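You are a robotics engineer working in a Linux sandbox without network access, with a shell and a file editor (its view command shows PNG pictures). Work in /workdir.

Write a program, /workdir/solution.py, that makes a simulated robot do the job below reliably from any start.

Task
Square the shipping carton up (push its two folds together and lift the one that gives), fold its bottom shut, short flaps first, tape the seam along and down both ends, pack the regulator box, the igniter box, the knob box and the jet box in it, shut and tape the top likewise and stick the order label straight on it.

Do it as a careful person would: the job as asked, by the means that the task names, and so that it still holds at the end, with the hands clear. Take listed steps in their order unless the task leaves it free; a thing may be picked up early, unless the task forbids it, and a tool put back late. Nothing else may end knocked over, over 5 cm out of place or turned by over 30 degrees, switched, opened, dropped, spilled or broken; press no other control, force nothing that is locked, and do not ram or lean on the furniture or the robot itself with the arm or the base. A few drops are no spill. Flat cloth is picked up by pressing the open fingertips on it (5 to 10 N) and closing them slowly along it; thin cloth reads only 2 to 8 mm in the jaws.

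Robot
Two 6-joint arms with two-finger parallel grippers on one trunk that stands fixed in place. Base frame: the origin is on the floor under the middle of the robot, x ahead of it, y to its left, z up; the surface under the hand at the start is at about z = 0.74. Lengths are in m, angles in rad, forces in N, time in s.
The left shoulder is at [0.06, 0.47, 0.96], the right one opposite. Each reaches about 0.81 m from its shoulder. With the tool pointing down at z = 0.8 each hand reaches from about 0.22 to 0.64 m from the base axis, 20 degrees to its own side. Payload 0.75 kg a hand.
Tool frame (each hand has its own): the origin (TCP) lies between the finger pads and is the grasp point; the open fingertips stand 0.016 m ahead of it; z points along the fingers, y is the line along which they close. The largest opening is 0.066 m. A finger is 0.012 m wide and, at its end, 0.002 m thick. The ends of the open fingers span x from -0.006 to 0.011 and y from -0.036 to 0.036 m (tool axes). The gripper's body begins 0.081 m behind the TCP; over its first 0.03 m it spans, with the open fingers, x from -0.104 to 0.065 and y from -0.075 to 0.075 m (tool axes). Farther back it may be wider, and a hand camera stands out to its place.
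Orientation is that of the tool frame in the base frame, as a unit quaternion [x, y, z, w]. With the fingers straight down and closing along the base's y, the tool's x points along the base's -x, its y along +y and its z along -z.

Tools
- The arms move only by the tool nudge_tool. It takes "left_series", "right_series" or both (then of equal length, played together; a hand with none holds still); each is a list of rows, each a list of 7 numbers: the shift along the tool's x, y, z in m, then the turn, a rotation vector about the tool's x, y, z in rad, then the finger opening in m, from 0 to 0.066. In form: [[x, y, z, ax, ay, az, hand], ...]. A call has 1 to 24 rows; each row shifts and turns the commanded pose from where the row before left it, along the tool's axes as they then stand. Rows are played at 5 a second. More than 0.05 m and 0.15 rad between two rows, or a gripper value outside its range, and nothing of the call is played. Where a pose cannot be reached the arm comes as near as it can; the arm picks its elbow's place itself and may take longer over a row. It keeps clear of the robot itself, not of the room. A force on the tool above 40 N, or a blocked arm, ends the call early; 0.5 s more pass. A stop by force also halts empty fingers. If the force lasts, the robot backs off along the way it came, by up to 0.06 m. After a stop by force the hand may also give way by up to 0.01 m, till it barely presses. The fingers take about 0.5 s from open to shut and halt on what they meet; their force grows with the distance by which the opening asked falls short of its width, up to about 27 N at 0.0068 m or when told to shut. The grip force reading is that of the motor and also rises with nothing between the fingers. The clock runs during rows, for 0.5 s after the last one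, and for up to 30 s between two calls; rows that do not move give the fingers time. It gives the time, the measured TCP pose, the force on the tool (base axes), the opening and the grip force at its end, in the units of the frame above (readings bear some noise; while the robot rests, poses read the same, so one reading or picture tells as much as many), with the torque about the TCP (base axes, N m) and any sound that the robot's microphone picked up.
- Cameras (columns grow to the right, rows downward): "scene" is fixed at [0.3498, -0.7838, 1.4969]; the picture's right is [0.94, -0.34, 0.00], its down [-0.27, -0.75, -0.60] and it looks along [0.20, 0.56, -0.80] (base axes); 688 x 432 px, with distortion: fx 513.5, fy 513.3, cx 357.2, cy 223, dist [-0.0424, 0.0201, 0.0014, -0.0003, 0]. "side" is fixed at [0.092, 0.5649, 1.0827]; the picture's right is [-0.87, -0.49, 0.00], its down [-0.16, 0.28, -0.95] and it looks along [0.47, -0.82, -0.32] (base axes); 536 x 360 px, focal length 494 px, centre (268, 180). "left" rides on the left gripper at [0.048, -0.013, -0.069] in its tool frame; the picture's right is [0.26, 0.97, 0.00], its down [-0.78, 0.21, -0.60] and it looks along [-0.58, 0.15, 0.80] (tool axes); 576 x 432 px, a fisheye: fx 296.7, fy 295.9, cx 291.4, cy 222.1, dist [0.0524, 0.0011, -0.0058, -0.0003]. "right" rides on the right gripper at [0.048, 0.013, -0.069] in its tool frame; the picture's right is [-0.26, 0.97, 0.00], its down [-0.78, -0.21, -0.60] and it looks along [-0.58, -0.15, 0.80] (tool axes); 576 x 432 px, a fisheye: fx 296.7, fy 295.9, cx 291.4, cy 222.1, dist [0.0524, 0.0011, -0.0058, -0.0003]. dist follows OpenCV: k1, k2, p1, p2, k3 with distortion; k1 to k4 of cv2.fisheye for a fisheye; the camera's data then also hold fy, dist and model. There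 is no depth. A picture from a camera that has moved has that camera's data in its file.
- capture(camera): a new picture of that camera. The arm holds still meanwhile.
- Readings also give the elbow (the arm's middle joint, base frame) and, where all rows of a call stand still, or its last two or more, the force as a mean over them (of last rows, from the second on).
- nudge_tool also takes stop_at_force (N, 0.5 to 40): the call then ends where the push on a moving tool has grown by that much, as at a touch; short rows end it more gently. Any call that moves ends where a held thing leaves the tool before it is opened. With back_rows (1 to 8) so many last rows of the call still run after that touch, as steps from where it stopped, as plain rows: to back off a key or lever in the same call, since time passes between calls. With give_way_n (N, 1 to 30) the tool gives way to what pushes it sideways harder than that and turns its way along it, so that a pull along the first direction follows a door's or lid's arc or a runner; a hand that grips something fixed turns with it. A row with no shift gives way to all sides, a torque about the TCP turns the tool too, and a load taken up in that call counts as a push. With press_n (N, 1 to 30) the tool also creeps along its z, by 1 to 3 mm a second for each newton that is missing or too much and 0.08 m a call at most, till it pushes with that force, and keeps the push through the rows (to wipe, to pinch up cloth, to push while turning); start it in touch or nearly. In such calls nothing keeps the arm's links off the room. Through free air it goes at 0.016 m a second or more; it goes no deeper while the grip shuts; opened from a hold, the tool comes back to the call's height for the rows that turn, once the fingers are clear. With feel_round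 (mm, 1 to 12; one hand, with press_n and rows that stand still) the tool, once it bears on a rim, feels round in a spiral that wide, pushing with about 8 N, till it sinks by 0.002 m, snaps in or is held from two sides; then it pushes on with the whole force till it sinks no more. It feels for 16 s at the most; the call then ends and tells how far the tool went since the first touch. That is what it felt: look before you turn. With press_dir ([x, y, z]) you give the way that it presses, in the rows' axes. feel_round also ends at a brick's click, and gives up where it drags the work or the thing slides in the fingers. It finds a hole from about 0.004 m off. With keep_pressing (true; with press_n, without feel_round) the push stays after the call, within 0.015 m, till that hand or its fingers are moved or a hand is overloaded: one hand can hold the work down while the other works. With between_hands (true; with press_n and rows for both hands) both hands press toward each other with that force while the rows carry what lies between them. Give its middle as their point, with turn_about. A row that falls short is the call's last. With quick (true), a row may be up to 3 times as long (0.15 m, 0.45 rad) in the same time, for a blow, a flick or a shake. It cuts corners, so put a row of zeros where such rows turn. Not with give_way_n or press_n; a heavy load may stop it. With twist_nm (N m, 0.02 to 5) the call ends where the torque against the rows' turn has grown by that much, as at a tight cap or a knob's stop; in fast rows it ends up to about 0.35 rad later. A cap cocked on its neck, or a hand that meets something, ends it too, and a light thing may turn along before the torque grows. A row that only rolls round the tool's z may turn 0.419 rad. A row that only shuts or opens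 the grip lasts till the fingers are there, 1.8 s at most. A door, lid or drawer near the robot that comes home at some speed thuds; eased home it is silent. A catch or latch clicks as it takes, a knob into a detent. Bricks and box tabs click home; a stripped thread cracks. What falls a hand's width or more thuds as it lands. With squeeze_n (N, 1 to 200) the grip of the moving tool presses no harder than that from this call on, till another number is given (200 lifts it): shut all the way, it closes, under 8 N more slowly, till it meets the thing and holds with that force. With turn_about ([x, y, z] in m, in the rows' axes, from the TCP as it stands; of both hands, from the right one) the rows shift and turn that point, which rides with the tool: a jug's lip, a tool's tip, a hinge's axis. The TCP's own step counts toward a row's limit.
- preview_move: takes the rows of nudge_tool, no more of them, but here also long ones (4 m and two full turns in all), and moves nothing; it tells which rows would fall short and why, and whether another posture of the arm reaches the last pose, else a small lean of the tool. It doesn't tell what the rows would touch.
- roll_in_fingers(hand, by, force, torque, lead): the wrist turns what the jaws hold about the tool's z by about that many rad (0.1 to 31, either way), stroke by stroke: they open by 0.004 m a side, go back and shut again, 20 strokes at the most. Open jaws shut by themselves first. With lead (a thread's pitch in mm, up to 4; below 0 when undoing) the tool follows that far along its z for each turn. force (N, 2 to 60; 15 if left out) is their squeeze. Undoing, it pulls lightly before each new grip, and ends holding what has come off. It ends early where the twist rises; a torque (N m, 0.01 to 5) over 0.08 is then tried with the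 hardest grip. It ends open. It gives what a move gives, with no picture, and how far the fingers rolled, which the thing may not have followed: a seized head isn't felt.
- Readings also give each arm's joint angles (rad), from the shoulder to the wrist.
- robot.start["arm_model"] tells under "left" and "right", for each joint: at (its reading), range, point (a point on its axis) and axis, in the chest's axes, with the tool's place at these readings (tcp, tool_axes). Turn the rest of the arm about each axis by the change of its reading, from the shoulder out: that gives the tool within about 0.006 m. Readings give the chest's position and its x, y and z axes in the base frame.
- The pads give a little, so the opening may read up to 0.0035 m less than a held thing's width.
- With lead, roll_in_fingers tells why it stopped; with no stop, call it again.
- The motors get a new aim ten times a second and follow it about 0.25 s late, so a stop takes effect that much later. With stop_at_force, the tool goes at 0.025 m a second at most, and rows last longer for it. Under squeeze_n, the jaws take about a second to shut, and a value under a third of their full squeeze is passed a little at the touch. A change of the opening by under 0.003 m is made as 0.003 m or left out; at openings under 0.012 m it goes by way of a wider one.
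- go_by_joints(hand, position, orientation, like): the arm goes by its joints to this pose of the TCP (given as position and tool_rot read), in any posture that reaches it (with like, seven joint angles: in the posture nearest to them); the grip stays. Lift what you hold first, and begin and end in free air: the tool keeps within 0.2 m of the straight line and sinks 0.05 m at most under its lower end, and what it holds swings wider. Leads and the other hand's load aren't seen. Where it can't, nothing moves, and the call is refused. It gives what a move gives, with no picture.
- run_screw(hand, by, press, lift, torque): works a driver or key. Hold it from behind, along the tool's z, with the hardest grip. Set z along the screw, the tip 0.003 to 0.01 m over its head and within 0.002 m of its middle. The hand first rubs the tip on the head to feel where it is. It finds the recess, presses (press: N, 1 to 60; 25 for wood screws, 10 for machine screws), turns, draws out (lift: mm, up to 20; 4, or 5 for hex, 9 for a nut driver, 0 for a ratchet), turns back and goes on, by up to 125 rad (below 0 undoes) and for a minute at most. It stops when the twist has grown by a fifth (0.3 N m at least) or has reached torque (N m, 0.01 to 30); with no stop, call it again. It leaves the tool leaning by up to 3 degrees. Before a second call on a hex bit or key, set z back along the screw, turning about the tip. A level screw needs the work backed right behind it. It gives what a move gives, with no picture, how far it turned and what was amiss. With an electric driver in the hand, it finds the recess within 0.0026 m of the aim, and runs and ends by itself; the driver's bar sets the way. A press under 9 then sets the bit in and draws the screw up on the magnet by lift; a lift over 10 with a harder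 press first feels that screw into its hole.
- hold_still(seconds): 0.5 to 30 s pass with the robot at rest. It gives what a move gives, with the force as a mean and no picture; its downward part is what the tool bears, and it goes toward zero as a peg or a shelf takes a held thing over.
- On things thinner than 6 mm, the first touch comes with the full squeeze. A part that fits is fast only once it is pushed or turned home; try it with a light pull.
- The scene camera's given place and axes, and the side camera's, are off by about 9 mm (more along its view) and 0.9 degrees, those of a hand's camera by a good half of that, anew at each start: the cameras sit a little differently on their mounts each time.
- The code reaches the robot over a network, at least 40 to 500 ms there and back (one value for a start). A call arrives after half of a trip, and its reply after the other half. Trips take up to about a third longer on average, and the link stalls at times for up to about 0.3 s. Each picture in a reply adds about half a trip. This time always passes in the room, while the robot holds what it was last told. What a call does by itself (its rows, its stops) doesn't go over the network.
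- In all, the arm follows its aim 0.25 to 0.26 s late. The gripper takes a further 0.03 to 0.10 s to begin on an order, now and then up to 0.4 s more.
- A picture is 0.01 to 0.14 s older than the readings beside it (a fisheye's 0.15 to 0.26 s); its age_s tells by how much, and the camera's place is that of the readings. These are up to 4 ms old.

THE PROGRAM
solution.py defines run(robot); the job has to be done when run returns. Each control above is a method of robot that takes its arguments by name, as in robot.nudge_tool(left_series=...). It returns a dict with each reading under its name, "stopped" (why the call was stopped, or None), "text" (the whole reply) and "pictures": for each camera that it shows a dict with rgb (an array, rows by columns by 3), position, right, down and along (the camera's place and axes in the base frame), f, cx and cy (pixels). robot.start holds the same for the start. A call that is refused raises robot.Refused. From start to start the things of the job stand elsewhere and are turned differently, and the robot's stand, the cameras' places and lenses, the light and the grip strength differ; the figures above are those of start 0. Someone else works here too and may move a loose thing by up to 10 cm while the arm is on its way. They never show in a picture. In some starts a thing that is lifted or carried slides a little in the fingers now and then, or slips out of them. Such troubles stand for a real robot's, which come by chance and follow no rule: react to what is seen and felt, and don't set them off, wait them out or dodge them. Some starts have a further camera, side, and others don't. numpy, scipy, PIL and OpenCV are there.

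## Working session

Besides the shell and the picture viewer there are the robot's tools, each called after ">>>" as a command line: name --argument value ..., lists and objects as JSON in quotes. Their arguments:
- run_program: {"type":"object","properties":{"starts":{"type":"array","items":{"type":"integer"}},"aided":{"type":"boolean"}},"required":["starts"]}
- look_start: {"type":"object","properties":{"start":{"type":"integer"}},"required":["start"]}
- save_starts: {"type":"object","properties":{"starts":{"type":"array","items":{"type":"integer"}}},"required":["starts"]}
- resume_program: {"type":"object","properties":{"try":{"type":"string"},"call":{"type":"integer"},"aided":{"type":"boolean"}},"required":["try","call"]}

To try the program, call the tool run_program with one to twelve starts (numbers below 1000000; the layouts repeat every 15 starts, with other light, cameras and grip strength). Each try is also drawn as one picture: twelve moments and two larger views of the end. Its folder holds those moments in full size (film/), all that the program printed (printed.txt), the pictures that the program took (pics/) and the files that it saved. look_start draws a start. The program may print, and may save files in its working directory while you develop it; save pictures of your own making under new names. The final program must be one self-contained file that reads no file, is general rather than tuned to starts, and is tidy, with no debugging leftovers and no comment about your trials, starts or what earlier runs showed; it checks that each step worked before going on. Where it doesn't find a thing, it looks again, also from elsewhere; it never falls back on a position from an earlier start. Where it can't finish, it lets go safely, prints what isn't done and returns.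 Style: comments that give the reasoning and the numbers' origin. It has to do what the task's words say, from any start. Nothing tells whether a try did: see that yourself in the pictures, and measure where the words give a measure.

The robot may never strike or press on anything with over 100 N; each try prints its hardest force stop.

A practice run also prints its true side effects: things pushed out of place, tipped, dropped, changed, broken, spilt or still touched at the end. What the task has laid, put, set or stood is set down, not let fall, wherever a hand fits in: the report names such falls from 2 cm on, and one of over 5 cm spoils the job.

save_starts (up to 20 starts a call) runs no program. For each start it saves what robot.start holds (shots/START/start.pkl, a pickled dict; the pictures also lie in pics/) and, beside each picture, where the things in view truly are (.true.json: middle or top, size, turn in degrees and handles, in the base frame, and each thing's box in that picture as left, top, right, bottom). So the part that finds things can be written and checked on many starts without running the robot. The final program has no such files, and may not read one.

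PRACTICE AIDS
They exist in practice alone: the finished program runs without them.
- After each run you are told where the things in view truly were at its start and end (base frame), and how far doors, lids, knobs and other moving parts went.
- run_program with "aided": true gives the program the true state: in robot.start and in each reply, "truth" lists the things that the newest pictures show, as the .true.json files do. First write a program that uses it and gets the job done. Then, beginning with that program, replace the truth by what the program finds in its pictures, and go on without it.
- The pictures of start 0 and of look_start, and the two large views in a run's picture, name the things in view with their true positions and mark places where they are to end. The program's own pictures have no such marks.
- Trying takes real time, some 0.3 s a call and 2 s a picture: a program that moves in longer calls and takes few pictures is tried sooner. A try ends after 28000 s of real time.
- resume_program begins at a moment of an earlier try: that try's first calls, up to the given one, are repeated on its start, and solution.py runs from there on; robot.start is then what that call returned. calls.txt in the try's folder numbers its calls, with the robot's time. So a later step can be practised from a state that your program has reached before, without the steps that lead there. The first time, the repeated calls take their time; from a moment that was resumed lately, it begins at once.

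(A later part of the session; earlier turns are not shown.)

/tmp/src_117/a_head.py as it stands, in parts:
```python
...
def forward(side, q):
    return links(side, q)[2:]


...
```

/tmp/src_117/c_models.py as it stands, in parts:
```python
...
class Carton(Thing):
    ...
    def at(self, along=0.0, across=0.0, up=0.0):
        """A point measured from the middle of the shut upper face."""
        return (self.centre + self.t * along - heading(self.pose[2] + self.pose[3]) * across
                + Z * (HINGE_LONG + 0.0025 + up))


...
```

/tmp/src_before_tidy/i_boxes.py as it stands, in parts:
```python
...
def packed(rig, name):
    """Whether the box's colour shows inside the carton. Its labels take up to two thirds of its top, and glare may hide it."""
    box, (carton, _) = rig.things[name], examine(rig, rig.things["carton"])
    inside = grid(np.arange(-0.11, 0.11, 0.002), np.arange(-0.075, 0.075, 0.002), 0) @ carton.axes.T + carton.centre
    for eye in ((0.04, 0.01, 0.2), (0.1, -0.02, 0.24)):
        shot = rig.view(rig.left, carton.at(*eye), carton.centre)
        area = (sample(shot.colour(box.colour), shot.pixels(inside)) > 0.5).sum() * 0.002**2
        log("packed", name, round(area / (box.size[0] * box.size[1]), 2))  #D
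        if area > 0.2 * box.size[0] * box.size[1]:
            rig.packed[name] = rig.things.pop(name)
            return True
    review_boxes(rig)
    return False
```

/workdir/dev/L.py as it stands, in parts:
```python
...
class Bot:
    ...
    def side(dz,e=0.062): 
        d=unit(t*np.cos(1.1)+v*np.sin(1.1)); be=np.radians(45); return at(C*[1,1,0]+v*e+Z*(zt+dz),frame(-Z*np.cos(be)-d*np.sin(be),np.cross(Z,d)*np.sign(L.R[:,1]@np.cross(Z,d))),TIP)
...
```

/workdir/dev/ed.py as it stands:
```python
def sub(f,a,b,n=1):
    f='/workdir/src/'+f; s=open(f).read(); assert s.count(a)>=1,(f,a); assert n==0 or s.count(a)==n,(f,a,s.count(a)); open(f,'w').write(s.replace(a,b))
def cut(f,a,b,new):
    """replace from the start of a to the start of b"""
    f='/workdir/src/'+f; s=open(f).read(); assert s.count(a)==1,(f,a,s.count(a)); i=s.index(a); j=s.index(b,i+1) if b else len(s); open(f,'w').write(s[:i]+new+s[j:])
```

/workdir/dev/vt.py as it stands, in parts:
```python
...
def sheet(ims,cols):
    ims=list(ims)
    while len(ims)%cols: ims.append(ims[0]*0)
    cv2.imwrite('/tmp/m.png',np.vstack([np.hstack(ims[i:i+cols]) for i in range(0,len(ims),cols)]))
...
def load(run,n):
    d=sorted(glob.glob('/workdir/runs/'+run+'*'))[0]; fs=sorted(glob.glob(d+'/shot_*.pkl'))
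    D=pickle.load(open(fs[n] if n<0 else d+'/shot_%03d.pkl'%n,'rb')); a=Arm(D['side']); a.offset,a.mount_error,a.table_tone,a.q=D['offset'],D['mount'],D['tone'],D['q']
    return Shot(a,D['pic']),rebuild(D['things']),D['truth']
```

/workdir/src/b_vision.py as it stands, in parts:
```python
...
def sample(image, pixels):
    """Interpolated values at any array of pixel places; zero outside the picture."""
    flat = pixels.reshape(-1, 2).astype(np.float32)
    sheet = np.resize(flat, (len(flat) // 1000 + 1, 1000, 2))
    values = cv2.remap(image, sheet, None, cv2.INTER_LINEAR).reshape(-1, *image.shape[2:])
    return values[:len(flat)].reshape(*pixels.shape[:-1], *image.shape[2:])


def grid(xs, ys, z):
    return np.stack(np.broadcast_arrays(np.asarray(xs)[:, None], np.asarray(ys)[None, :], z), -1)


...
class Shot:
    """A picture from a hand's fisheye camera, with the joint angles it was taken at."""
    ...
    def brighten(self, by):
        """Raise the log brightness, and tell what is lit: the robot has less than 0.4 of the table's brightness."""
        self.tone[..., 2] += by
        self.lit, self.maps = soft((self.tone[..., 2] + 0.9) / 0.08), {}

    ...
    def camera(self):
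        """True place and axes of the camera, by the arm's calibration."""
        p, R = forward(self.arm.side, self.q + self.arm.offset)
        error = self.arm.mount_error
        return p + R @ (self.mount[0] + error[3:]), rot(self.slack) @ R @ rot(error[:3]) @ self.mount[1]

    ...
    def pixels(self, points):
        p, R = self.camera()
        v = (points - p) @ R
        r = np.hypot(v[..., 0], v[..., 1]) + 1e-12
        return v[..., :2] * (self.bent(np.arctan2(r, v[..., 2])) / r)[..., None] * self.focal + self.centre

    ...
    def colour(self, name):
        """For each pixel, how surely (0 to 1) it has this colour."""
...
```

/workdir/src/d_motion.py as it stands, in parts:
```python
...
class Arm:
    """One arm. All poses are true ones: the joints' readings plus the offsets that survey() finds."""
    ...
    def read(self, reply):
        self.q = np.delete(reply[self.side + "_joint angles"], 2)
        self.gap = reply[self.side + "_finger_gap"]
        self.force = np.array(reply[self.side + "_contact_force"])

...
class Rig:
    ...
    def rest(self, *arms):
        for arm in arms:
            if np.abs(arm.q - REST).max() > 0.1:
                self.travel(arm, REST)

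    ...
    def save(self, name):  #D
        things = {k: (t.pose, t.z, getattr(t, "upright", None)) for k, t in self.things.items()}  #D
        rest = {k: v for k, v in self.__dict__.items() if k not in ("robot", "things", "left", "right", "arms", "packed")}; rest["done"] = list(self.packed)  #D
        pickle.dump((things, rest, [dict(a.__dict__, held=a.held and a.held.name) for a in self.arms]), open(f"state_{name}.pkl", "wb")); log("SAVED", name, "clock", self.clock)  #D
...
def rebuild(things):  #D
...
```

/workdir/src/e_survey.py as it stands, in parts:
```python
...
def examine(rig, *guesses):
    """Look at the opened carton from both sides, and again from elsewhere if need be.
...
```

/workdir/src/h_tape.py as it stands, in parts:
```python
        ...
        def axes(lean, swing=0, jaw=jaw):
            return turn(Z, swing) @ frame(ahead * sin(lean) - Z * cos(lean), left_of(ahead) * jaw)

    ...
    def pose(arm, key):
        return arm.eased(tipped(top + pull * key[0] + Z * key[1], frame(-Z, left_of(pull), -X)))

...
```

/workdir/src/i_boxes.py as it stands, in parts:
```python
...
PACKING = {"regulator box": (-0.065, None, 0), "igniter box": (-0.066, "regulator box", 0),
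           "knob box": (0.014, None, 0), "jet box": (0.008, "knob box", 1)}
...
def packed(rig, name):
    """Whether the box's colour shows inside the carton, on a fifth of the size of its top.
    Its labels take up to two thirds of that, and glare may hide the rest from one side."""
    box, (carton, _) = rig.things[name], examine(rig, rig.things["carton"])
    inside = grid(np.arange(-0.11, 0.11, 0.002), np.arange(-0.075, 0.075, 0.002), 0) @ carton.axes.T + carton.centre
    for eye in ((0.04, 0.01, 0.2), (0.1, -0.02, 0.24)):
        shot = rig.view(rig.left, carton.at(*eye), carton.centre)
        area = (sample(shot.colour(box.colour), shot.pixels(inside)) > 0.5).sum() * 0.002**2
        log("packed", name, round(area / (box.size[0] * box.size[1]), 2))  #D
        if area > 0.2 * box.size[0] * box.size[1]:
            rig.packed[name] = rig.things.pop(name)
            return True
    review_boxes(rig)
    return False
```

```bash
cd /workdir && cat > /tmp/k.py <<'E'
exec(open('/workdir/dev/vt.py').read())
ims=[]
for n in (74,75):
    s,th,T=load('149_start1092',n)
    ims.append(np.clip(s.rgb[...,::-1],0,255).astype(np.uint8))
    ims.append(cv2.cvtColor((s.colour('green')*255).astype(np.uint8),cv2.COLOR_GRAY2BGR))
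    c=th['carton'].at(0.014)
    px=s.pixels(grid(c[0]+np.arange(-.024,.0241,.006),c[1]+np.arange(-.024,.0241,.006),0.785))
    np.set_printoptions(linewidth=200,precision=2,suppress=True)
    for k in range(3): print(sample(s.tone,px)[...,k])
sheet(ims,2)
E
python3 /tmp/k.py | cut -c1-700
```

```text
[[ 0.22  0.18 -0.16 -0.01 -0.19 -0.21 -0.32 -0.39 -0.28]
 [ 0.2  -0.11 -0.01  0.09 -0.   -0.19 -0.04 -0.25 -0.43]
 [-0.07 -0.04  0.09  0.06 -0.18  0.    0.08 -0.   -0.3 ]
 [-0.08  0.08  0.07 -0.13 -0.03  0.07  0.08  0.09  0.01]
 [-0.06  0.06 -0.09 -0.09  0.07  0.07  0.08  0.06  0.02]
 [-0.3  -0.2  -0.13  0.06  0.07  0.07  0.08  0.03 -0.18]
 [-0.19 -0.28  0.05  0.08  0.06  0.06  0.04 -0.17  0.06]
 [-0.26 -0.15 -0.03  0.06  0.08  0.05 -0.15 -0.01  0.28]
 [-0.12 -0.36 -0.12 -0.12  0.04 -0.09 -0.09  0.26  0.24]]
[[ 0.14  0.14  0.07 -0.08  0.07  0.07  0.15  0.19  0.21]
 [ 0.13  0.08 -0.06 -0.11 -0.09  0.07 -0.02  0.09  0.19]
 [ 0.08 -0.05 -0.12 -0.09  0.05 -0.06 -0.1  -0.05  0.1 ]
 [-0.04 -0.13 -0.12  0.02 -0.04 -0.11 -0.1  -0.09 -0.07]
 [-0.05 -0.13 -0.02  0.   -0.11 -0.11 -0.1  -0.11 -0.09]
 [ 0.12  0.06  0.04 -0.11 -0.11 -0.11 -0.1  -0.11  0.06]
 [-0.11  0.12 -0.1  -0.11 -0.12 -0.12 -0.12  0.03  0.05]
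 [-0.53 -0.21 -0.05 -0.11 -0.11 -0.11  0.01  0.03  0.24]
 [-0.55 -0.6  -0.26 -0.02 -0.11 -0.04  0.06  0.25  0.21]]
[[-1.08 -1.15 -0.94 -0.43 -0.92 -0.94 -1.47 -1.89 -2.1 ]
 [-1.06 -0.98 -0.63 -0.54 -0.46 -0.91 -0.6  -1.27 -1.83]
 [-1.01 -0.65 -0.54 -0.64 -0.84 -0.41 -0.15 -0.42 -1.14]
 [-0.62 -0.42 -0.44 -0.79 -0.51 -0.24 -0.17 -0.42 -0.31]
 [-0.59 -0.41 -0.73 -0.7  -0.22 -0.21 -0.32 -0.24 -0.19]
 [-1.   -0.89 -0.8  -0.19 -0.24 -0.27 -0.48 -0.17 -0.7 ]
 [-1.32 -1.03 -0.23 -0.22 -0.21 -0.19 -0.21 -0.62 -0.88]
 [-1.56 -1.45 -0.63 -0.21 -0.46 -0.29 -0.58 -0.79 -1.37]
 [-1.33 -1.54 -1.38 -0.81 -0.24 -0.48 -0.9  -1.35 -1.2 ]]
[[ 0.21  0.16 -0.12 -0.03 -0.16 -0.2  -0.31 -0.42 -0.37]
 [ 0.18 -0.12 -0.    0.1   0.   -0.18 -0.06 -0.26 -0.43]
 [-0.07 -0.05  0.09  0.07 -0.14 -0.01  0.08  0.01 -0.23]
 [-0.07  0.07  0.08 -0.11 -0.03  0.08  0.07  0.09  0.02]
 [-0.07  0.07 -0.09 -0.09  0.07  0.08  0.08  0.07  0.03]
 [-0.33 -0.19 -0.11  0.06  0.08  0.07  0.09  0.03 -0.16]
 [-0.2  -0.27  0.05  0.08  0.06  0.05  0.04 -0.15  0.02]
 [-0.29 -0.19 -0.06  0.06  0.08  0.05 -0.12 -0.04  0.22]
 [-0.09 -0.31 -0.17 -0.07  0.03 -0.09 -0.07  0.21  0.21]]
[[ 0.13  0.13  0.05 -0.06  0.06  0.06  0.14  0.2   0.18]
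 [ 0.14  0.06 -0.07 -0.12 -0.08  0.07 -0.01  0.13  0.21]
 [ 0.07 -0.04 -0.12 -0.1   0.03 -0.05 -0.1  -0.05  0.08]
 [-0.04 -0.13 -0.11 -0.   -0.03 -0.11 -0.1  -0.1  -0.08]
 [-0.04 -0.11 -0.02 -0.   -0.1  -0.11 -0.1  -0.11 -0.09]
 [ 0.14  0.05  0.03 -0.11 -0.11 -0.11 -0.11 -0.11  0.04]
 [-0.12  0.09 -0.1  -0.11 -0.11 -0.12 -0.11  0.02  0.14]
 [-0.56 -0.2  -0.04 -0.11 -0.12 -0.12 -0.01  0.11  0.16]
 [-0.54 -0.58 -0.26 -0.05 -0.11 -0.03  0.11  0.15  0.13]]
[[-1.09 -1.14 -0.9  -0.49 -0.89 -0.92 -1.45 -1.85 -1.97]
 [-1.08 -0.95 -0.6  -0.51 -0.48 -0.89 -0.68 -1.38 -1.82]
 [-0.97 -0.68 -0.56 -0.71 -0.83 -0.47 -0.15 -0.4  -1.11]
 [-0.63 -0.37 -0.55 -0.77 -0.54 -0.23 -0.18 -0.35 -0.3 ]
 [-0.63 -0.57 -0.73 -0.68 -0.23 -0.24 -0.29 -0.25 -0.2 ]
 [-1.07 -0.87 -0.77 -0.18 -0.24 -0.26 -0.48 -0.21 -0.7 ]
 [-1.32 -1.01 -0.24 -0.24 -0.21 -0.21 -0.21 -0.6  -1.18]
 [-1.53 -1.36 -0.71 -0.22 -0.47 -0.28 -0.54 -1.05 -1.11]
 [-1.3  -1.48 -1.39 -0.7  -0.23 -0.48 -1.01 -1.02 -0.89]]
```

View /tmp/m.png

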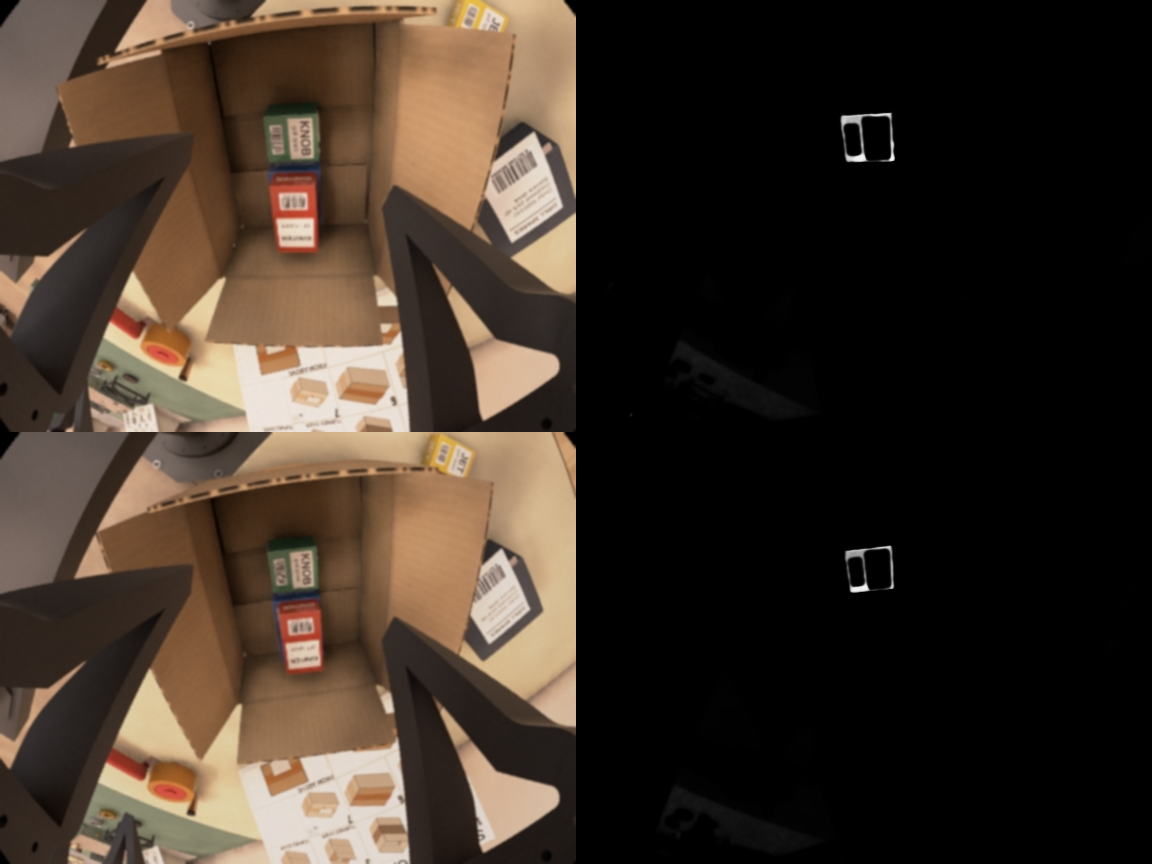

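```bash
cd /workdir && cat > /tmp/k.py <<'E'
exec(open('/workdir/dev/vt.py').read())
import pickle, collections
from multiprocessing import Pool
def job(d):
    out=[]
    for f in sorted(glob.glob(d+'/shot_*.pkl')):
        try:
            D=pickle.load(open(f,'rb'))
        except Exception: continue
        if D['side']!='left': continue
        p,R=forward('left',D['q'])
        if not (0.30<p[0]<0.42 and -0.03<p[1]<0.08 and 0.97<p[2]<1.05): continue
        try: th=rebuild(D['things'])
        except Exception: continue
        c=th.get('carton')
        if c is None or not hasattr(c,'at') or len(c.pose)<8 or c.pose[4]>-5: continue
        a=Arm('left'); a.offset,a.mount_error,a.table_tone,a.q=D['offset'],D['mount'],D['tone'],D['q']
        s=Shot(a,D['pic'])
        cam=s.camera()[0]
        if min(np.linalg.norm(cam-c.at(*e)) for e in ((0.04,0.01,0.2),(0.1,-0.02,0.24)))>0.03: continue
        loose_=[n for n in PACKING if n in th]
        inside = grid(np.arange(-0.11, 0.11, 0.002), np.arange(-0.075, 0.075, 0.002), 0) @ c.axes.T + c.centre
        res={n:[] for n in loose_}
        for b in (0,0.5):
            s.brighten(b)
            for n in loose_:
                res[n].append((sample(s.colour(th[n].colour), s.pixels(inside)) > 0.5).sum() * 0.002**2/(th[n].size[0]*th[n].size[1]))
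        for i,n in enumerate(loose_): out.append((f,n,i==0,*res[n]))
    return out
ds=[d for d in sorted(glob.glob('/workdir/runs/1[2-4]*')) if glob.glob(d+'/shot_*.pkl')]
print(len(ds))
with Pool(8) as P: R=sum(P.map(job,ds),[])
for n in PACKING:
    cur=np.array([r[3:] for r in R if r[1]==n and r[2]]); oth=np.array([r[3:] for r in R if r[1]==n and not r[2]]).reshape(-1,2)
    print(n,len(cur),'packed low: plain',np.sort(cur[cur[:,1]>0.05,0])[:6].round(2),'bright',np.sort(cur[cur[:,1]>0.05,1])[:6].round(2),'| missed max',cur[cur[:,1]<=0.05].max(0).round(3) if (cur[:,1]<=0.05).any() else None,'| not yet packed',len(oth),oth.max(0).round(3) if len(oth) else None)
E
nproc; time python3 /tmp/k.py | cut -c1-400
```

```text
2
92Traceback (most recent call last):
  File "/tmp/k.py", line 35, in <module>
    print(n,len(cur),'packed low: plain',np.sort(cur[cur[:,1]>0.05,0])[:6].round(2),'bright',np.sort(cur[cur[:,1]>0.05,1])[:6].round(2),'| missed max',cur[cur[:,1]<=0.05].max(0).round(3) if (cur[:,1]<=0.05).any() else None,'| not yet packed',len(oth),oth.max(0).round(3) if len(oth) else None)
                                                     ~~~^^^^^
IndexError: too many indices for array: array is 1-dimensional, but 2 were indexed

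real	0m11.193s
user	0m7.683s
sys	0m2.917s
```

```bash
cd /workdir && cat > /tmp/k2.py <<'E'
exec(open('/workdir/dev/vt.py').read())
s,th,T=load('149_start1092',74)
c=th['carton']; print(type(c),c.pose,s.camera()[0], hasattr(c,'at') and c.at(0.04,0.01,0.2))
E
python3 /tmp/k2.py; grep -n "class Carton" -A48 src/c_models.py; grep -n "def rebuild" -A22 src/*.py; grep -n "def view" -A32 src/d_motion.py
```

```text
<class '__main__.Carton'> [  0.384  -0.036 139.693  92.541 -26.224   1.713 -21.66    1.57 ] [0.32  0.062 1.061] [ 0.36  -0.002  1.046]
47:class Carton(Thing):
48-    """The squared carton: upright on its shut bottom, or bottom up on the edges of its top flaps.
49-    After place and heading, its pose holds the walls' angle and the folds of the four upper flaps.
50-
51-    t runs along the seam toward the robot's left, v across it, away from the robot."""
52-
53-    def __init__(self, upright, place, course, angle=90, flaps=(0, 0, 0, 0)):
54-        self.upright = upright
55-        super().__init__("carton", "card", self.sides, [*place[:2], course, angle, *flaps],
56-                         TABLE + HINGE_LONG + (0.002 if upright else FLAP), detail=20)
57-
58-    def sides(self, angle, *upper):
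59-        return sleeve(angle, [90 * self.upright] * 4, upper)
60-
61-    def solid(self):
62-        """Splayed flaps are measured to 12 degrees only, and a touch from above tips the empty carton over."""
63-        folds = self.pose[[4, 6]]
64-        wider = self.altered([4, 6], np.where(folds < -8, np.minimum(folds - 6, -32), folds))
65-        return np.concatenate([self.faces(), wider.faces()])
66-
67-    @property
68-    def t(self):
69-        return heading(self.pose[2])
70-
71-    @property
72-    def v(self):
73-        return -left_of(self.t)
74-
75-    def at(self, along=0.0, across=0.0, up=0.0):
76-        """A point measured from the middle of the shut upper face."""
77-        return (self.centre + self.t * along - heading(self.pose[2] + self.pose[3]) * across
78-                + Z * (HINGE_LONG + 0.0025 + up))
79-
80-
81-# The goods: the colour of each box, and its length, width and height as it stands with its label up.
82-BOXES = {"regulator box": ("blue", (0.090, 0.055, 0.038)), "igniter box": ("red", (0.085, 0.045, 0.030)),
83-         "knob box": ("green", (0.052, 0.052, 0.038)), "jet box": ("yellow", (0.050, 0.040, 0.026))}
84-
85-
86-class Box(Thing):
87-    """One of the boxes to pack. Its heading is that of its longer side; 'up' tells which of its measures is upright."""
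88-
89-    def __init__(self, name, up=2):
90-        colour, measures = BOXES[name]
91-        self.size = (*np.delete(measures, up), measures[up])
92-        self.symmetry = 90 if self.size[0] == self.size[1] else 180
93-        super().__init__(name, colour, self.sides, [0, 0, 0], swing=self.symmetry / 2)
94-
95-    def sides(self):
src/d_motion.py:409:def rebuild(things):  #D
src/d_motion.py-410-    out, fresh = {}, {e[0].name: e[0] for e in wanted()}  #D
src/d_motion.py-411-    for k, (pose, z, upright) in things.items():  #D
src/d_motion.py-412-        t = fresh[k] if len(pose) == 3 else Thing("carton", "card", lying, pose, detail=20) if len(pose) == 4 else Carton(upright, pose, 0)  #D
src/d_motion.py-413-        t.pose, t.z, out[k] = np.array(pose), z, t  #D
src/d_motion.py-414-    return out  #D
src/d_motion.py-415-
src/d_motion.py-416-
353:    def view(self, arm, eye, target, roll=0):
354-        """A picture of a target from about 'eye', with the hand rolled about so far from its easy posture."""
355-        arm.grip = OPEN
356-        free, options = self.room(arm), []
357-        # The fingers fill the picture's lower half, so the target is put 13 degrees above the middle.
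358-        own = frame([-0.39, 0.1 * arm.sign, 0.914], Y)
359-        for back, extra in product((0, 0.04, 0.08, 0.12), (0, 25, -25, 50, -50)):
360-            place = eye + unit(SHOULDER[arm.side] + Z * 0.2 - eye) * back
361-            gaze = unit(target - place)
362-            R = turn(gaze, roll + extra) @ frame(gaze, left_of(place - SHOULDER[arm.side])) @ own.T
363-            pose = place - R @ [0.048, -0.013 * arm.sign, -0.069], R   # the camera's stated place on the hand
364-            options += [(back + abs(extra) / 500, q[0]) for q in arm.postures([pose]) if q[0][4] > 0.2]
365-        for _, q in sorted(options, key=lambda option: option[0]):
366-            if free(q) > 0.025:
367-                self.travel(arm, q)
368-                return self.look(arm)
369-        raise Trouble(f"the {arm.side} camera finds no place to look from")
370-
371-    def debug(self, r):  #D
372-        self.clock = r.get("clock", getattr(self, "clock", 0))  #D
373-        self.now = {t["name"].replace("shipping carton ", "").replace("shipping ", ""): t for t in r.get("truth", [])} or getattr(self, "now", {})  #D
374-        self.truth.update(self.now)  #D
375-        for l in r["text"].split("\n"):  #D
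376-            if l.startswith("heard"): log("   ", l[:100])  #D
377-    def report(self, chains, r):  #D
378-        for a in chains:  #D
379-            log(round(self.clock), a.side[0], a.pose[0], "miss", ((a.pose[0] - a.aim[0]) * 1000).round(), np.degrees(rotvec(a.pose[1] @ a.aim[1].T)).round(), "F", a.force.round(), "g", round(a.gap * 1000, 1), (r["stopped"] or "")[:90], "SHORT" * ("out of reach" in r["text"]))  #D
380-    def state(self, tag=""):  #D
381-        t = self.now; c = t.get("carton")  #D
382-        s = " ".join(f"{''.join(w[0] for w in k.split())}={v['now']:.0f}" for k, v in sorted(t.items()) if "now" in v and abs(v["now"]) > 1.5 and k != "back wall")  #D
383-        if c: log("   >>", tag, c["centre"], c["yaw"], c["tilt"], s, *[(t[k]["centre"], t[k]["yaw"], t[k]["tilt"]) for k in t if k == tag])  #D
384-    def roller(self, key):  #D
385-        g, c, k = self.now.get("red tape gun"), self.truth.get("carton"), self.things["carton"]  #D
```

```bash
cd /workdir && sed -i 's/for e in ((0.04,0.01,0.2),(0.1,-0.02,0.24)))>0.03/for e in ((0.04,0.01,0.2),(0.1,-0.02,0.24)))>0.11 or cam[1]>0.125/' /tmp/k.py && time python3 /tmp/k.py | cut -c1-400
```

```text
92
regulator box 81 packed low: plain [0.56 0.56 0.59 0.59 0.61 0.61] bright [0.56 0.56 0.6  0.61 0.61 0.62] | missed max [0. 0.] | not yet packed 0 None
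igniter box 74 packed low: plain [0.45 0.46 0.47 0.48 0.5  0.5 ] bright [0.45 0.46 0.47 0.48 0.51 0.51] | missed max [0. 0.] | not yet packed 81 [0.    0.003]
knob box 126 packed low: plain [0.12 0.12 0.12 0.12 0.12 0.12] bright [0.2  0.21 0.21 0.21 0.21 0.21] | missed max [0. 0.] | not yet packed 155 [0. 0.]
jet box 98 packed low: plain [0.55 0.65 0.69 0.72 0.73 0.73] bright [0.59 0.68 0.7  0.73 0.73 0.73] | missed max None | not yet packed 281 [0.044 0.224]
real	0m9.956s
user	0m14.581s
sys	0m4.271s
```

```bash
cd /workdir && python3 - <<'E'
exec(open('/workdir/dev/ed.py').read())
sub('i_boxes.py','''    """Whether the box's colour shows inside the carton, on a fifth of the size of its top.
    Its labels take up to two thirds of that, and glare may hide the rest from one side."""
    box, (carton, _) = rig.things[name], examine(rig, rig.things["carton"])
''','''    """Whether the box's colour shows inside the carton. Its labels take up to two thirds of its top,
    and shade or glare may hide most of the rest. Of yellow there has to be more, for card comes close to it."""
    box, (carton, _) = rig.things[name], examine(rig, rig.things["carton"])
    least = box.size[0] * box.size[1] * (0.2 if box.colour == "yellow" else 0.06)
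''')
sub('i_boxes.py','if area > 0.2 * box.size[0] * box.size[1]:','if area > least:')
E
cat runs/148_start1090/printed.txt | head -30; ls runs/148_start1090; grep -n -i "stop\|force" runs/148_start1090/calls.txt | head; wc -l runs/148_start1090/calls.txt; ls runs/148_start1090/pics/*.png | wc -l
```

```text
Mishap in 'make room': the knob box was not gripped
Mishap in 'pack the regulator box': the jet box is not where it was
calls.txt
film
film.png
pics
printed.txt
solution.py
796 runs/148_start1090/calls.txt
127
```

```bash
cd /workdir && python3 - <<'E'
import glob,json
from PIL import Image, ImageDraw
fs=sorted(glob.glob('/workdir/runs/148_start1090/pics/*_left.png'))
sel=[f for f in fs if 430<int(f.split('/')[-1][:3])<760]
print(len(sel))
W,H=192,144
S=Image.new('RGB',(8*W,((len(sel)+7)//8)*H))
for i,f in enumerate(sel):
    im=Image.open(f).convert('RGB').resize((W,H)); ImageDraw.Draw(im).text((3,3),f.split('/')[-1][:3],fill=(0,255,0))
    S.paste(im,((i%8)*W,(i//8)*H))
S.save('/tmp/m.png')
E
```

```text
43
```

View /tmp/m.png

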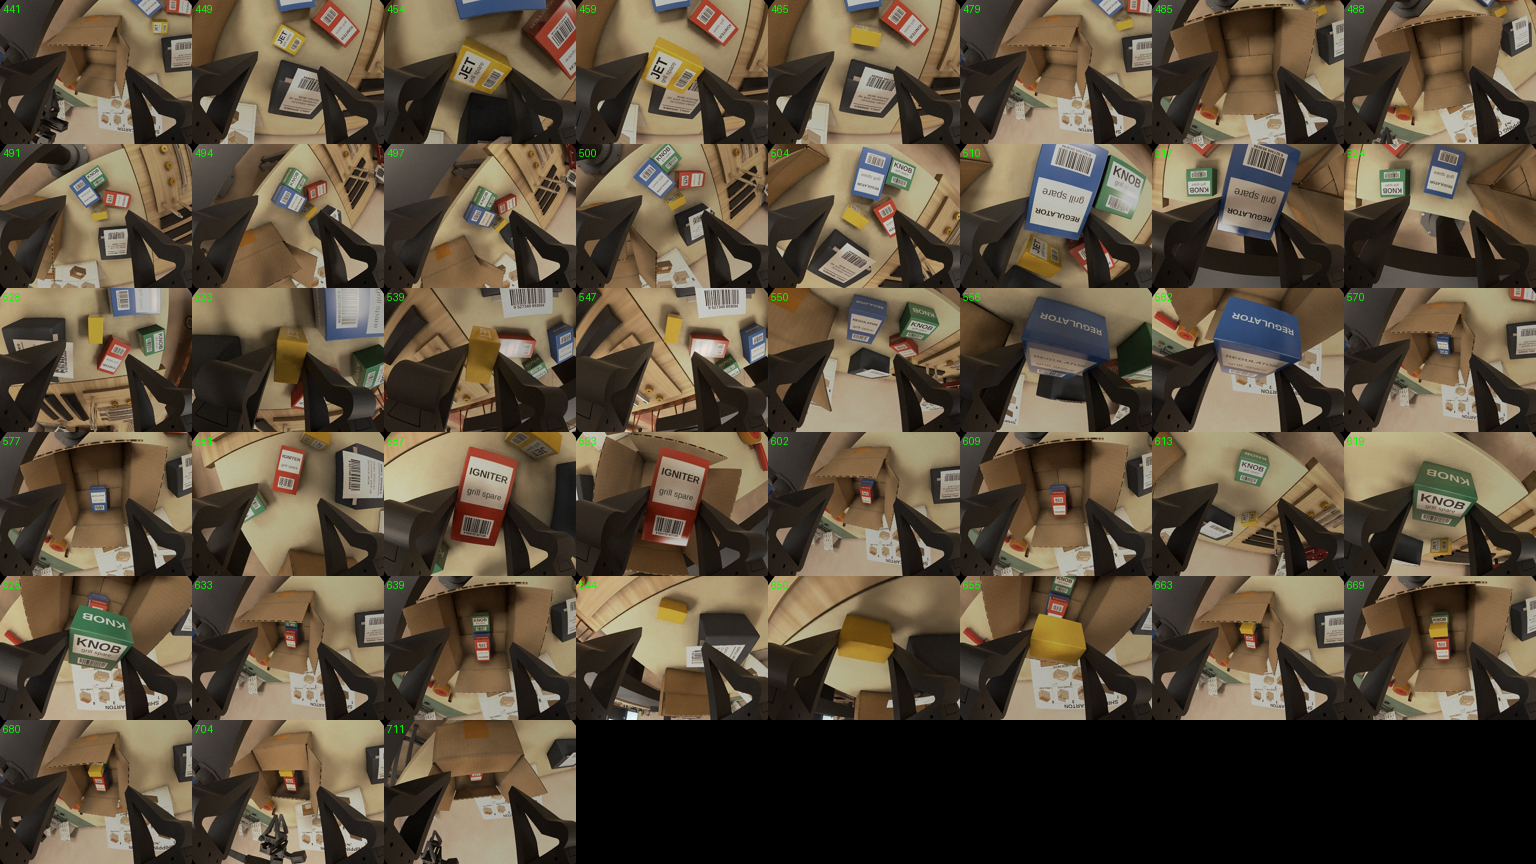

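```bash
cd /workdir && dev/strip && cp solution.py dev/final_150.py && diff dev/final_148.py solution.py
```

```text
unused local taping_spot _rig
2468 lines; 0 over 120; 0 over 130; debug words: []
2317,2318c2317,2318
<     """Whether the box's colour shows inside the carton, on a fifth of the size of its top.
<     Its labels take up to two thirds of that, and glare may hide the rest from one side."""
---
>     """Whether the box's colour shows inside the carton. Its labels take up to two thirds of its top,
>     and shade or glare may hide most of the rest. Of yellow there has to be more, for card comes close to it."""
2319a2320
>     least = box.size[0] * box.size[1] * (0.2 if box.colour == "yellow" else 0.06)
2324c2325
<         if area > 0.2 * box.size[0] * box.size[1]:
---
>         if area > least:
```

>>> run_program --starts '[1100,1101,1102,1103,1104,1105,1106,1107,1108,1109,1110,1111]'

```text
start 1100: the program ran to its end; ended at 1567 s after 727 calls; force stops 0; side effects: none; picture: runs/150_start1100/film.png
truly, at the start (base frame, m): shipping carton middle [0.454, -0.184, 0.742], turned -90.0 degrees; regulator box middle [0.425, 0.032, 0.759], turned -42.0 degrees; shipping carton inside top [0.409, -0.184, 0.828], turned -90.0 degrees; igniter box middle [0.352, 0.157, 0.755], turned -135.0 degrees; knob box middle [0.549, -0.023, 0.759], turned -32.0 degrees; jet box middle [0.491, 0.134, 0.753], turned -14.0 degrees; order label middle [0.574, 0.092, 0.815], turned -90.0 degrees; shipping carton front bottom flap middle [0.36, -0.184, 0.742], turned to 0.0 degrees (shut 90.0, open 0.0); shipping carton left bottom flap middle [0.364, -0.148, 0.749], turned to 0.0 degrees (shut 90.0, open 0.0); shipping carton left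 wall middle [0.454, -0.148, 0.749], turned to 2.0 degrees (shut 90.0, open 0.0); shipping carton back bottom flap middle [0.36, -0.353, 0.752], turned to 0.0 degrees (shut 90.0, open 0.0); shipping carton back wall middle [0.454, -0.353, 0.752], turned to 178.0 degrees (shut 90.0, open 0.0); shipping carton right bottom flap middle [0.364, -0.389, 0.745], turned to -0.0 degrees (shut 90.0, open 0.0); shipping carton left top flap middle [0.544, -0.148, 0.749], turned to 0.0 degrees (shut 90.0, open 0.0); shipping carton front top flap middle [0.548, -0.184, 0.742], turned to 0.0 degrees (shut 90.0, open 0.0); shipping carton right wall middle [0.454, -0.389, 0.745], turned to 2.0 degrees (shut 90.0, open 0.0)
truly, at the end (base frame, m): shipping carton middle [0.46, -0.011, 0.792], turned -40.0 degrees; regulator box middle [0.451, -0.118, 0.766], turned 49.0 degrees; shipping carton inside top [0.404, -0.078, 0.748], turned -40.0 degrees; igniter box middle [0.456, -0.121, 0.8], turned 49.0 degrees; knob box middle [0.394, -0.072, 0.764], turned 48.0 degrees; jet box middle [0.401, -0.078, 0.796], turned -41.0 degrees; order label middle [0.432, -0.045, 0.845], turned -130.0 degrees; rack post middle [0.489, 0.443, 0.806], turned -90.0 degrees; rack post middle [0.489, 0.393, 0.806], turned -90.0 degrees; brass thumb nut middle [0.36, 0.443, 0.761], turned -90.0 degrees; brass thumb nut middle [0.416, 0.443, 0.761], turned -90.0 degrees; brass thumb nut middle [0.304, 0.443, 0.761], turned -90.0 degrees; short burner tube middle [0.39, 0.514, 0.749], turned -89.0 degrees; short burner tube middle [0.39, 0.574, 0.749], turned -90.0 degrees
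truly, parts that move: shipping carton front bottom flap turns from 90 (shut) to 0 (open) degrees: 0 at the start, -2.5 to 90.3 on the way, 90 at the end; shipping carton left bottom flap turns from 90 (shut) to 0 (open) degrees: 0 at the start, 0 to 152.4 on the way, 89.7 at the end; shipping carton left wall turns from 90 (shut) to 0 (open) degrees: 2 at the start, 2 to 135 on the way, 88.2 at the end; shipping carton back bottom flap turns from 90 (shut) to 0 (open) degrees: 0 at the start, -1.8 to 90.3 on the way, 90 at the end; shipping carton back wall turns from 90 (shut) to 0 (open) degrees: 178 at the start, 45 to 178 on the way, 91.8 at the end; shipping carton right bottom flap turns from 90 (shut) to 0 (open) degrees: -0 at the start, -0 to 161.5 on the way, 89.7 at the end; shipping carton left top flap turns from 90 (shut) to 0 (open) degrees: 0 at the start, 0 to 153.7 on the way, 90 at the end; shipping carton front top flap turns from 90 (shut) to 0 (open) degrees: 0 at the start, -54.2 to 90.3 on the way, 90.3 at the end
Mishap in 'make room': the knob box sits askew in the fingers
Mishap in 'make room': the knob box was not gripped

start 1101: the program ran to its end; ended at 1627 s after 634 calls; force stops 0; side effects: none; picture: runs/150_start1101/film.png
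truly, at the start (base frame, m): shipping carton middle [0.428, -0.135, 0.742], turned -68.0 degrees; regulator box middle [0.438, 0.262, 0.759], turned -101.0 degrees; shipping carton inside top [0.387, -0.152, 0.828], turned -68.0 degrees; igniter box middle [0.347, 0.1, 0.755], turned 65.0 degrees; knob box middle [0.448, 0.065, 0.759], turned -110.0 degrees; jet box middle [0.336, 0.271, 0.753], turned -14.0 degrees; order label middle [0.603, 0.1, 0.815], turned -96.0 degrees; shipping carton left bottom flap middle [0.331, -0.137, 0.749], turned to 0.0 degrees (shut 90.0, open 0.0); shipping carton front bottom flap middle [0.341, -0.171, 0.742], turned to 0.0 degrees (shut 90.0, open 0.0); shipping carton left wall middle [0.415, -0.103, 0.749], turned to 2.0 degrees (shut 90.0, open 0.0); rack post middle [0.489, 0.443, 0.806], turned -90.0 degrees; label feeder middle [0.629, 0.097, 0.777], turned -96.0 degrees; shipping carton left top flap middle [0.498, -0.069, 0.749], turned to 0.0 degrees (shut 90.0, open 0.0); rack post middle [0.489, 0.493, 0.806], turned -90.0 degrees; parts board middle [0.399, 0.469, 0.753], turned -90.0 degrees; brass thumb nut middle [0.36, 0.493, 0.761], turned -90.0 degrees
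truly, at the end (base frame, m): shipping carton middle [0.441, -0.007, 0.792], turned -41.0 degrees; regulator box middle [0.434, -0.113, 0.766], turned 50.0 degrees; shipping carton inside top [0.385, -0.073, 0.748], turned -41.0 degrees; igniter box middle [0.434, -0.11, 0.8], turned 49.0 degrees; knob box middle [0.378, -0.067, 0.764], turned -41.0 degrees; jet box middle [0.38, -0.07, 0.796], turned 138.0 degrees; order label middle [0.416, -0.038, 0.845], turned -131.0 degrees; rack post middle [0.489, 0.493, 0.806], turned -90.0 degrees; rack post middle [0.489, 0.443, 0.806], turned -90.0 degrees; brass thumb nut middle [0.36, 0.493, 0.761], turned -90.0 degrees; brass thumb nut middle [0.416, 0.493, 0.761], turned -90.0 degrees; brass thumb nut middle [0.304, 0.493, 0.761], turned -90.0 degrees; parts board middle [0.399, 0.469, 0.753], turned -90.0 degrees; short burner tube middle [0.39, 0.564, 0.749], turned -89.0 degrees
truly, parts that move: shipping carton left bottom flap turns from 90 (shut) to 0 (open) degrees: 0 at the start, 0 to 160.7 on the way, 89.7 at the end; shipping carton front bottom flap turns from 90 (shut) to 0 (open) degrees: 0 at the start, -2.7 to 90.5 on the way, 90 at the end; shipping carton left wall turns from 90 (shut) to 0 (open) degrees: 2 at the start, 2 to 135 on the way, 87.8 at the end; shipping carton left top flap turns from 90 (shut) to 0 (open) degrees: 0 at the start, 0 to 162 on the way, 92.7 at the end; shipping carton front top flap turns from 90 (shut) to 0 (open) degrees: 0 at the start, -55.3 to 90.3 on the way, 90.3 at the end; shipping carton back bottom flap turns from 90 (shut) to 0 (open) degrees: 0 at the start, -1.4 to 90.5 on the way, 90 at the end; shipping carton back wall turns from 90 (shut) to 0 (open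) degrees: 178 at the start, 45 to 178 on the way, 92.2 at the end; shipping carton right bottom flap turns from 90 (shut) to 0 (open) degrees: -0 at the start, -0 to 159.3 on the way, 89.7 at the end

start 1102: the program ran to its end; ended at 1483 s after 706 calls; force stops 0; side effects: none; picture: runs/150_start1102/film.png
truly, at the start (base frame, m): shipping carton middle [0.454, -0.084, 0.742], turned -90.0 degrees; regulator box middle [0.336, 0.142, 0.759], turned 29.0 degrees; shipping carton inside top [0.409, -0.084, 0.828], turned -90.0 degrees; igniter box middle [0.348, 0.297, 0.755], turned -43.0 degrees; knob box middle [0.536, 0.083, 0.759], turned -76.0 degrees; jet box middle [0.483, 0.19, 0.753], turned -76.0 degrees; order label middle [0.574, 0.192, 0.815], turned -90.0 degrees; label feeder middle [0.6, 0.191, 0.777], turned -90.0 degrees; shipping carton left bottom flap middle [0.364, -0.048, 0.749], turned to 0.0 degrees (shut 90.0, open 0.0); rack post middle [0.489, 0.493, 0.806], turned -90.0 degrees; shipping carton front bottom flap middle [0.36, -0.084, 0.742], turned to 0.0 degrees (shut 90.0, open 0.0); shipping carton left wall middle [0.454, -0.048, 0.749], turned to 2.0 degrees (shut 90.0, open 0.0); parts board middle [0.399, 0.519, 0.753], turned -90.0 degrees; shipping carton back bottom flap middle [0.36, -0.253, 0.752], turned to 0.0 degrees (shut 90.0, open 0.0); rack post middle [0.489, 0.543, 0.806], turned -90.0 degrees; brass thumb nut middle [0.36, 0.543, 0.761], turned -90.0 degrees
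truly, at the end (base frame, m): shipping carton middle [0.447, -0.004, 0.792], turned -41.0 degrees; regulator box middle [0.44, -0.112, 0.766], turned -131.0 degrees; shipping carton inside top [0.39, -0.069, 0.748], turned -41.0 degrees; igniter box middle [0.437, -0.114, 0.8], turned -132.0 degrees; knob box middle [0.385, -0.065, 0.764], turned -131.0 degrees; jet box middle [0.386, -0.067, 0.796], turned -41.0 degrees; order label middle [0.416, -0.037, 0.845], turned -131.0 degrees; rack post middle [0.489, 0.493, 0.806], turned -90.0 degrees; rack post middle [0.489, 0.543, 0.806], turned -90.0 degrees
truly, parts that move: shipping carton left bottom flap turns from 90 (shut) to 0 (open) degrees: 0 at the start, 0 to 160.9 on the way, 89.7 at the end; shipping carton front bottom flap turns from 90 (shut) to 0 (open) degrees: 0 at the start, -1.7 to 90.3 on the way, 90 at the end; shipping carton left wall turns from 90 (shut) to 0 (open) degrees: 2 at the start, 2 to 135 on the way, 88.2 at the end; shipping carton back bottom flap turns from 90 (shut) to 0 (open) degrees: 0 at the start, -1.5 to 90.3 on the way, 90 at the end; shipping carton right bottom flap turns from 90 (shut) to 0 (open) degrees: -0 at the start, -0 to 155.9 on the way, 89.7 at the end; shipping carton back wall turns from 90 (shut) to 0 (open) degrees: 178 at the start, 45 to 178 on the way, 91.8 at the end; shipping carton left top flap turns from 90 (shut) to 0 (open) degrees: 0 at the start, 0 to 155.2 on the way, 90 at the end; shipping carton right wall turns from 90 (shut) to 0 (open) degrees: 2 at the start, 2 to 135 on the way, 88.2 at the end
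Mishap in 'pack the regulator box': the fingers do not get round the regulator box

start 1103: the program ran to its end; ended at 1758 s after 840 calls; force stops 0; side effects: none; picture: runs/150_start1103/film.png
truly, at the start (base frame, m): regulator box middle [0.401, 0.112, 0.759], turned -75.0 degrees; shipping carton inside top [0.395, -0.171, 0.828], turned -84.0 degrees; igniter box middle [0.501, 0.209, 0.755], turned 177.0 degrees; knob box middle [0.501, 0.091, 0.759], turned -97.0 degrees; jet box middle [0.434, 0.291, 0.753], turned -87.0 degrees; order label middle [0.668, 0.168, 0.815], turned -108.0 degrees; short burner tube middle [0.44, 0.624, 0.749], turned -90.0 degrees; shipping carton left bottom flap middle [0.346, -0.14, 0.749], turned to 0.0 degrees (shut 90.0, open 0.0); shipping carton front bottom flap middle [0.346, -0.176, 0.742], turned to 0.0 degrees (shut 90.0, open 0.0); short burner tube middle [0.44, 0.564, 0.749], turned -89.0 degrees; shipping carton left wall middle [0.436, -0.132, 0.749], turned to 2.0 degrees (shut 90.0, open 0.0); brass thumb nut middle [0.354, 0.493, 0.761], turned -90.0 degrees; brass thumb nut middle [0.41, 0.493, 0.761], turned -90.0 degrees; brass thumb nut middle [0.466, 0.493, 0.761], turned -90.0 degrees; rack post middle [0.539, 0.493, 0.806], turned -90.0 degrees; shipping carton left top flap middle [0.525, -0.123, 0.749], turned to 0.0 degrees (shut 90.0, open 0.0)
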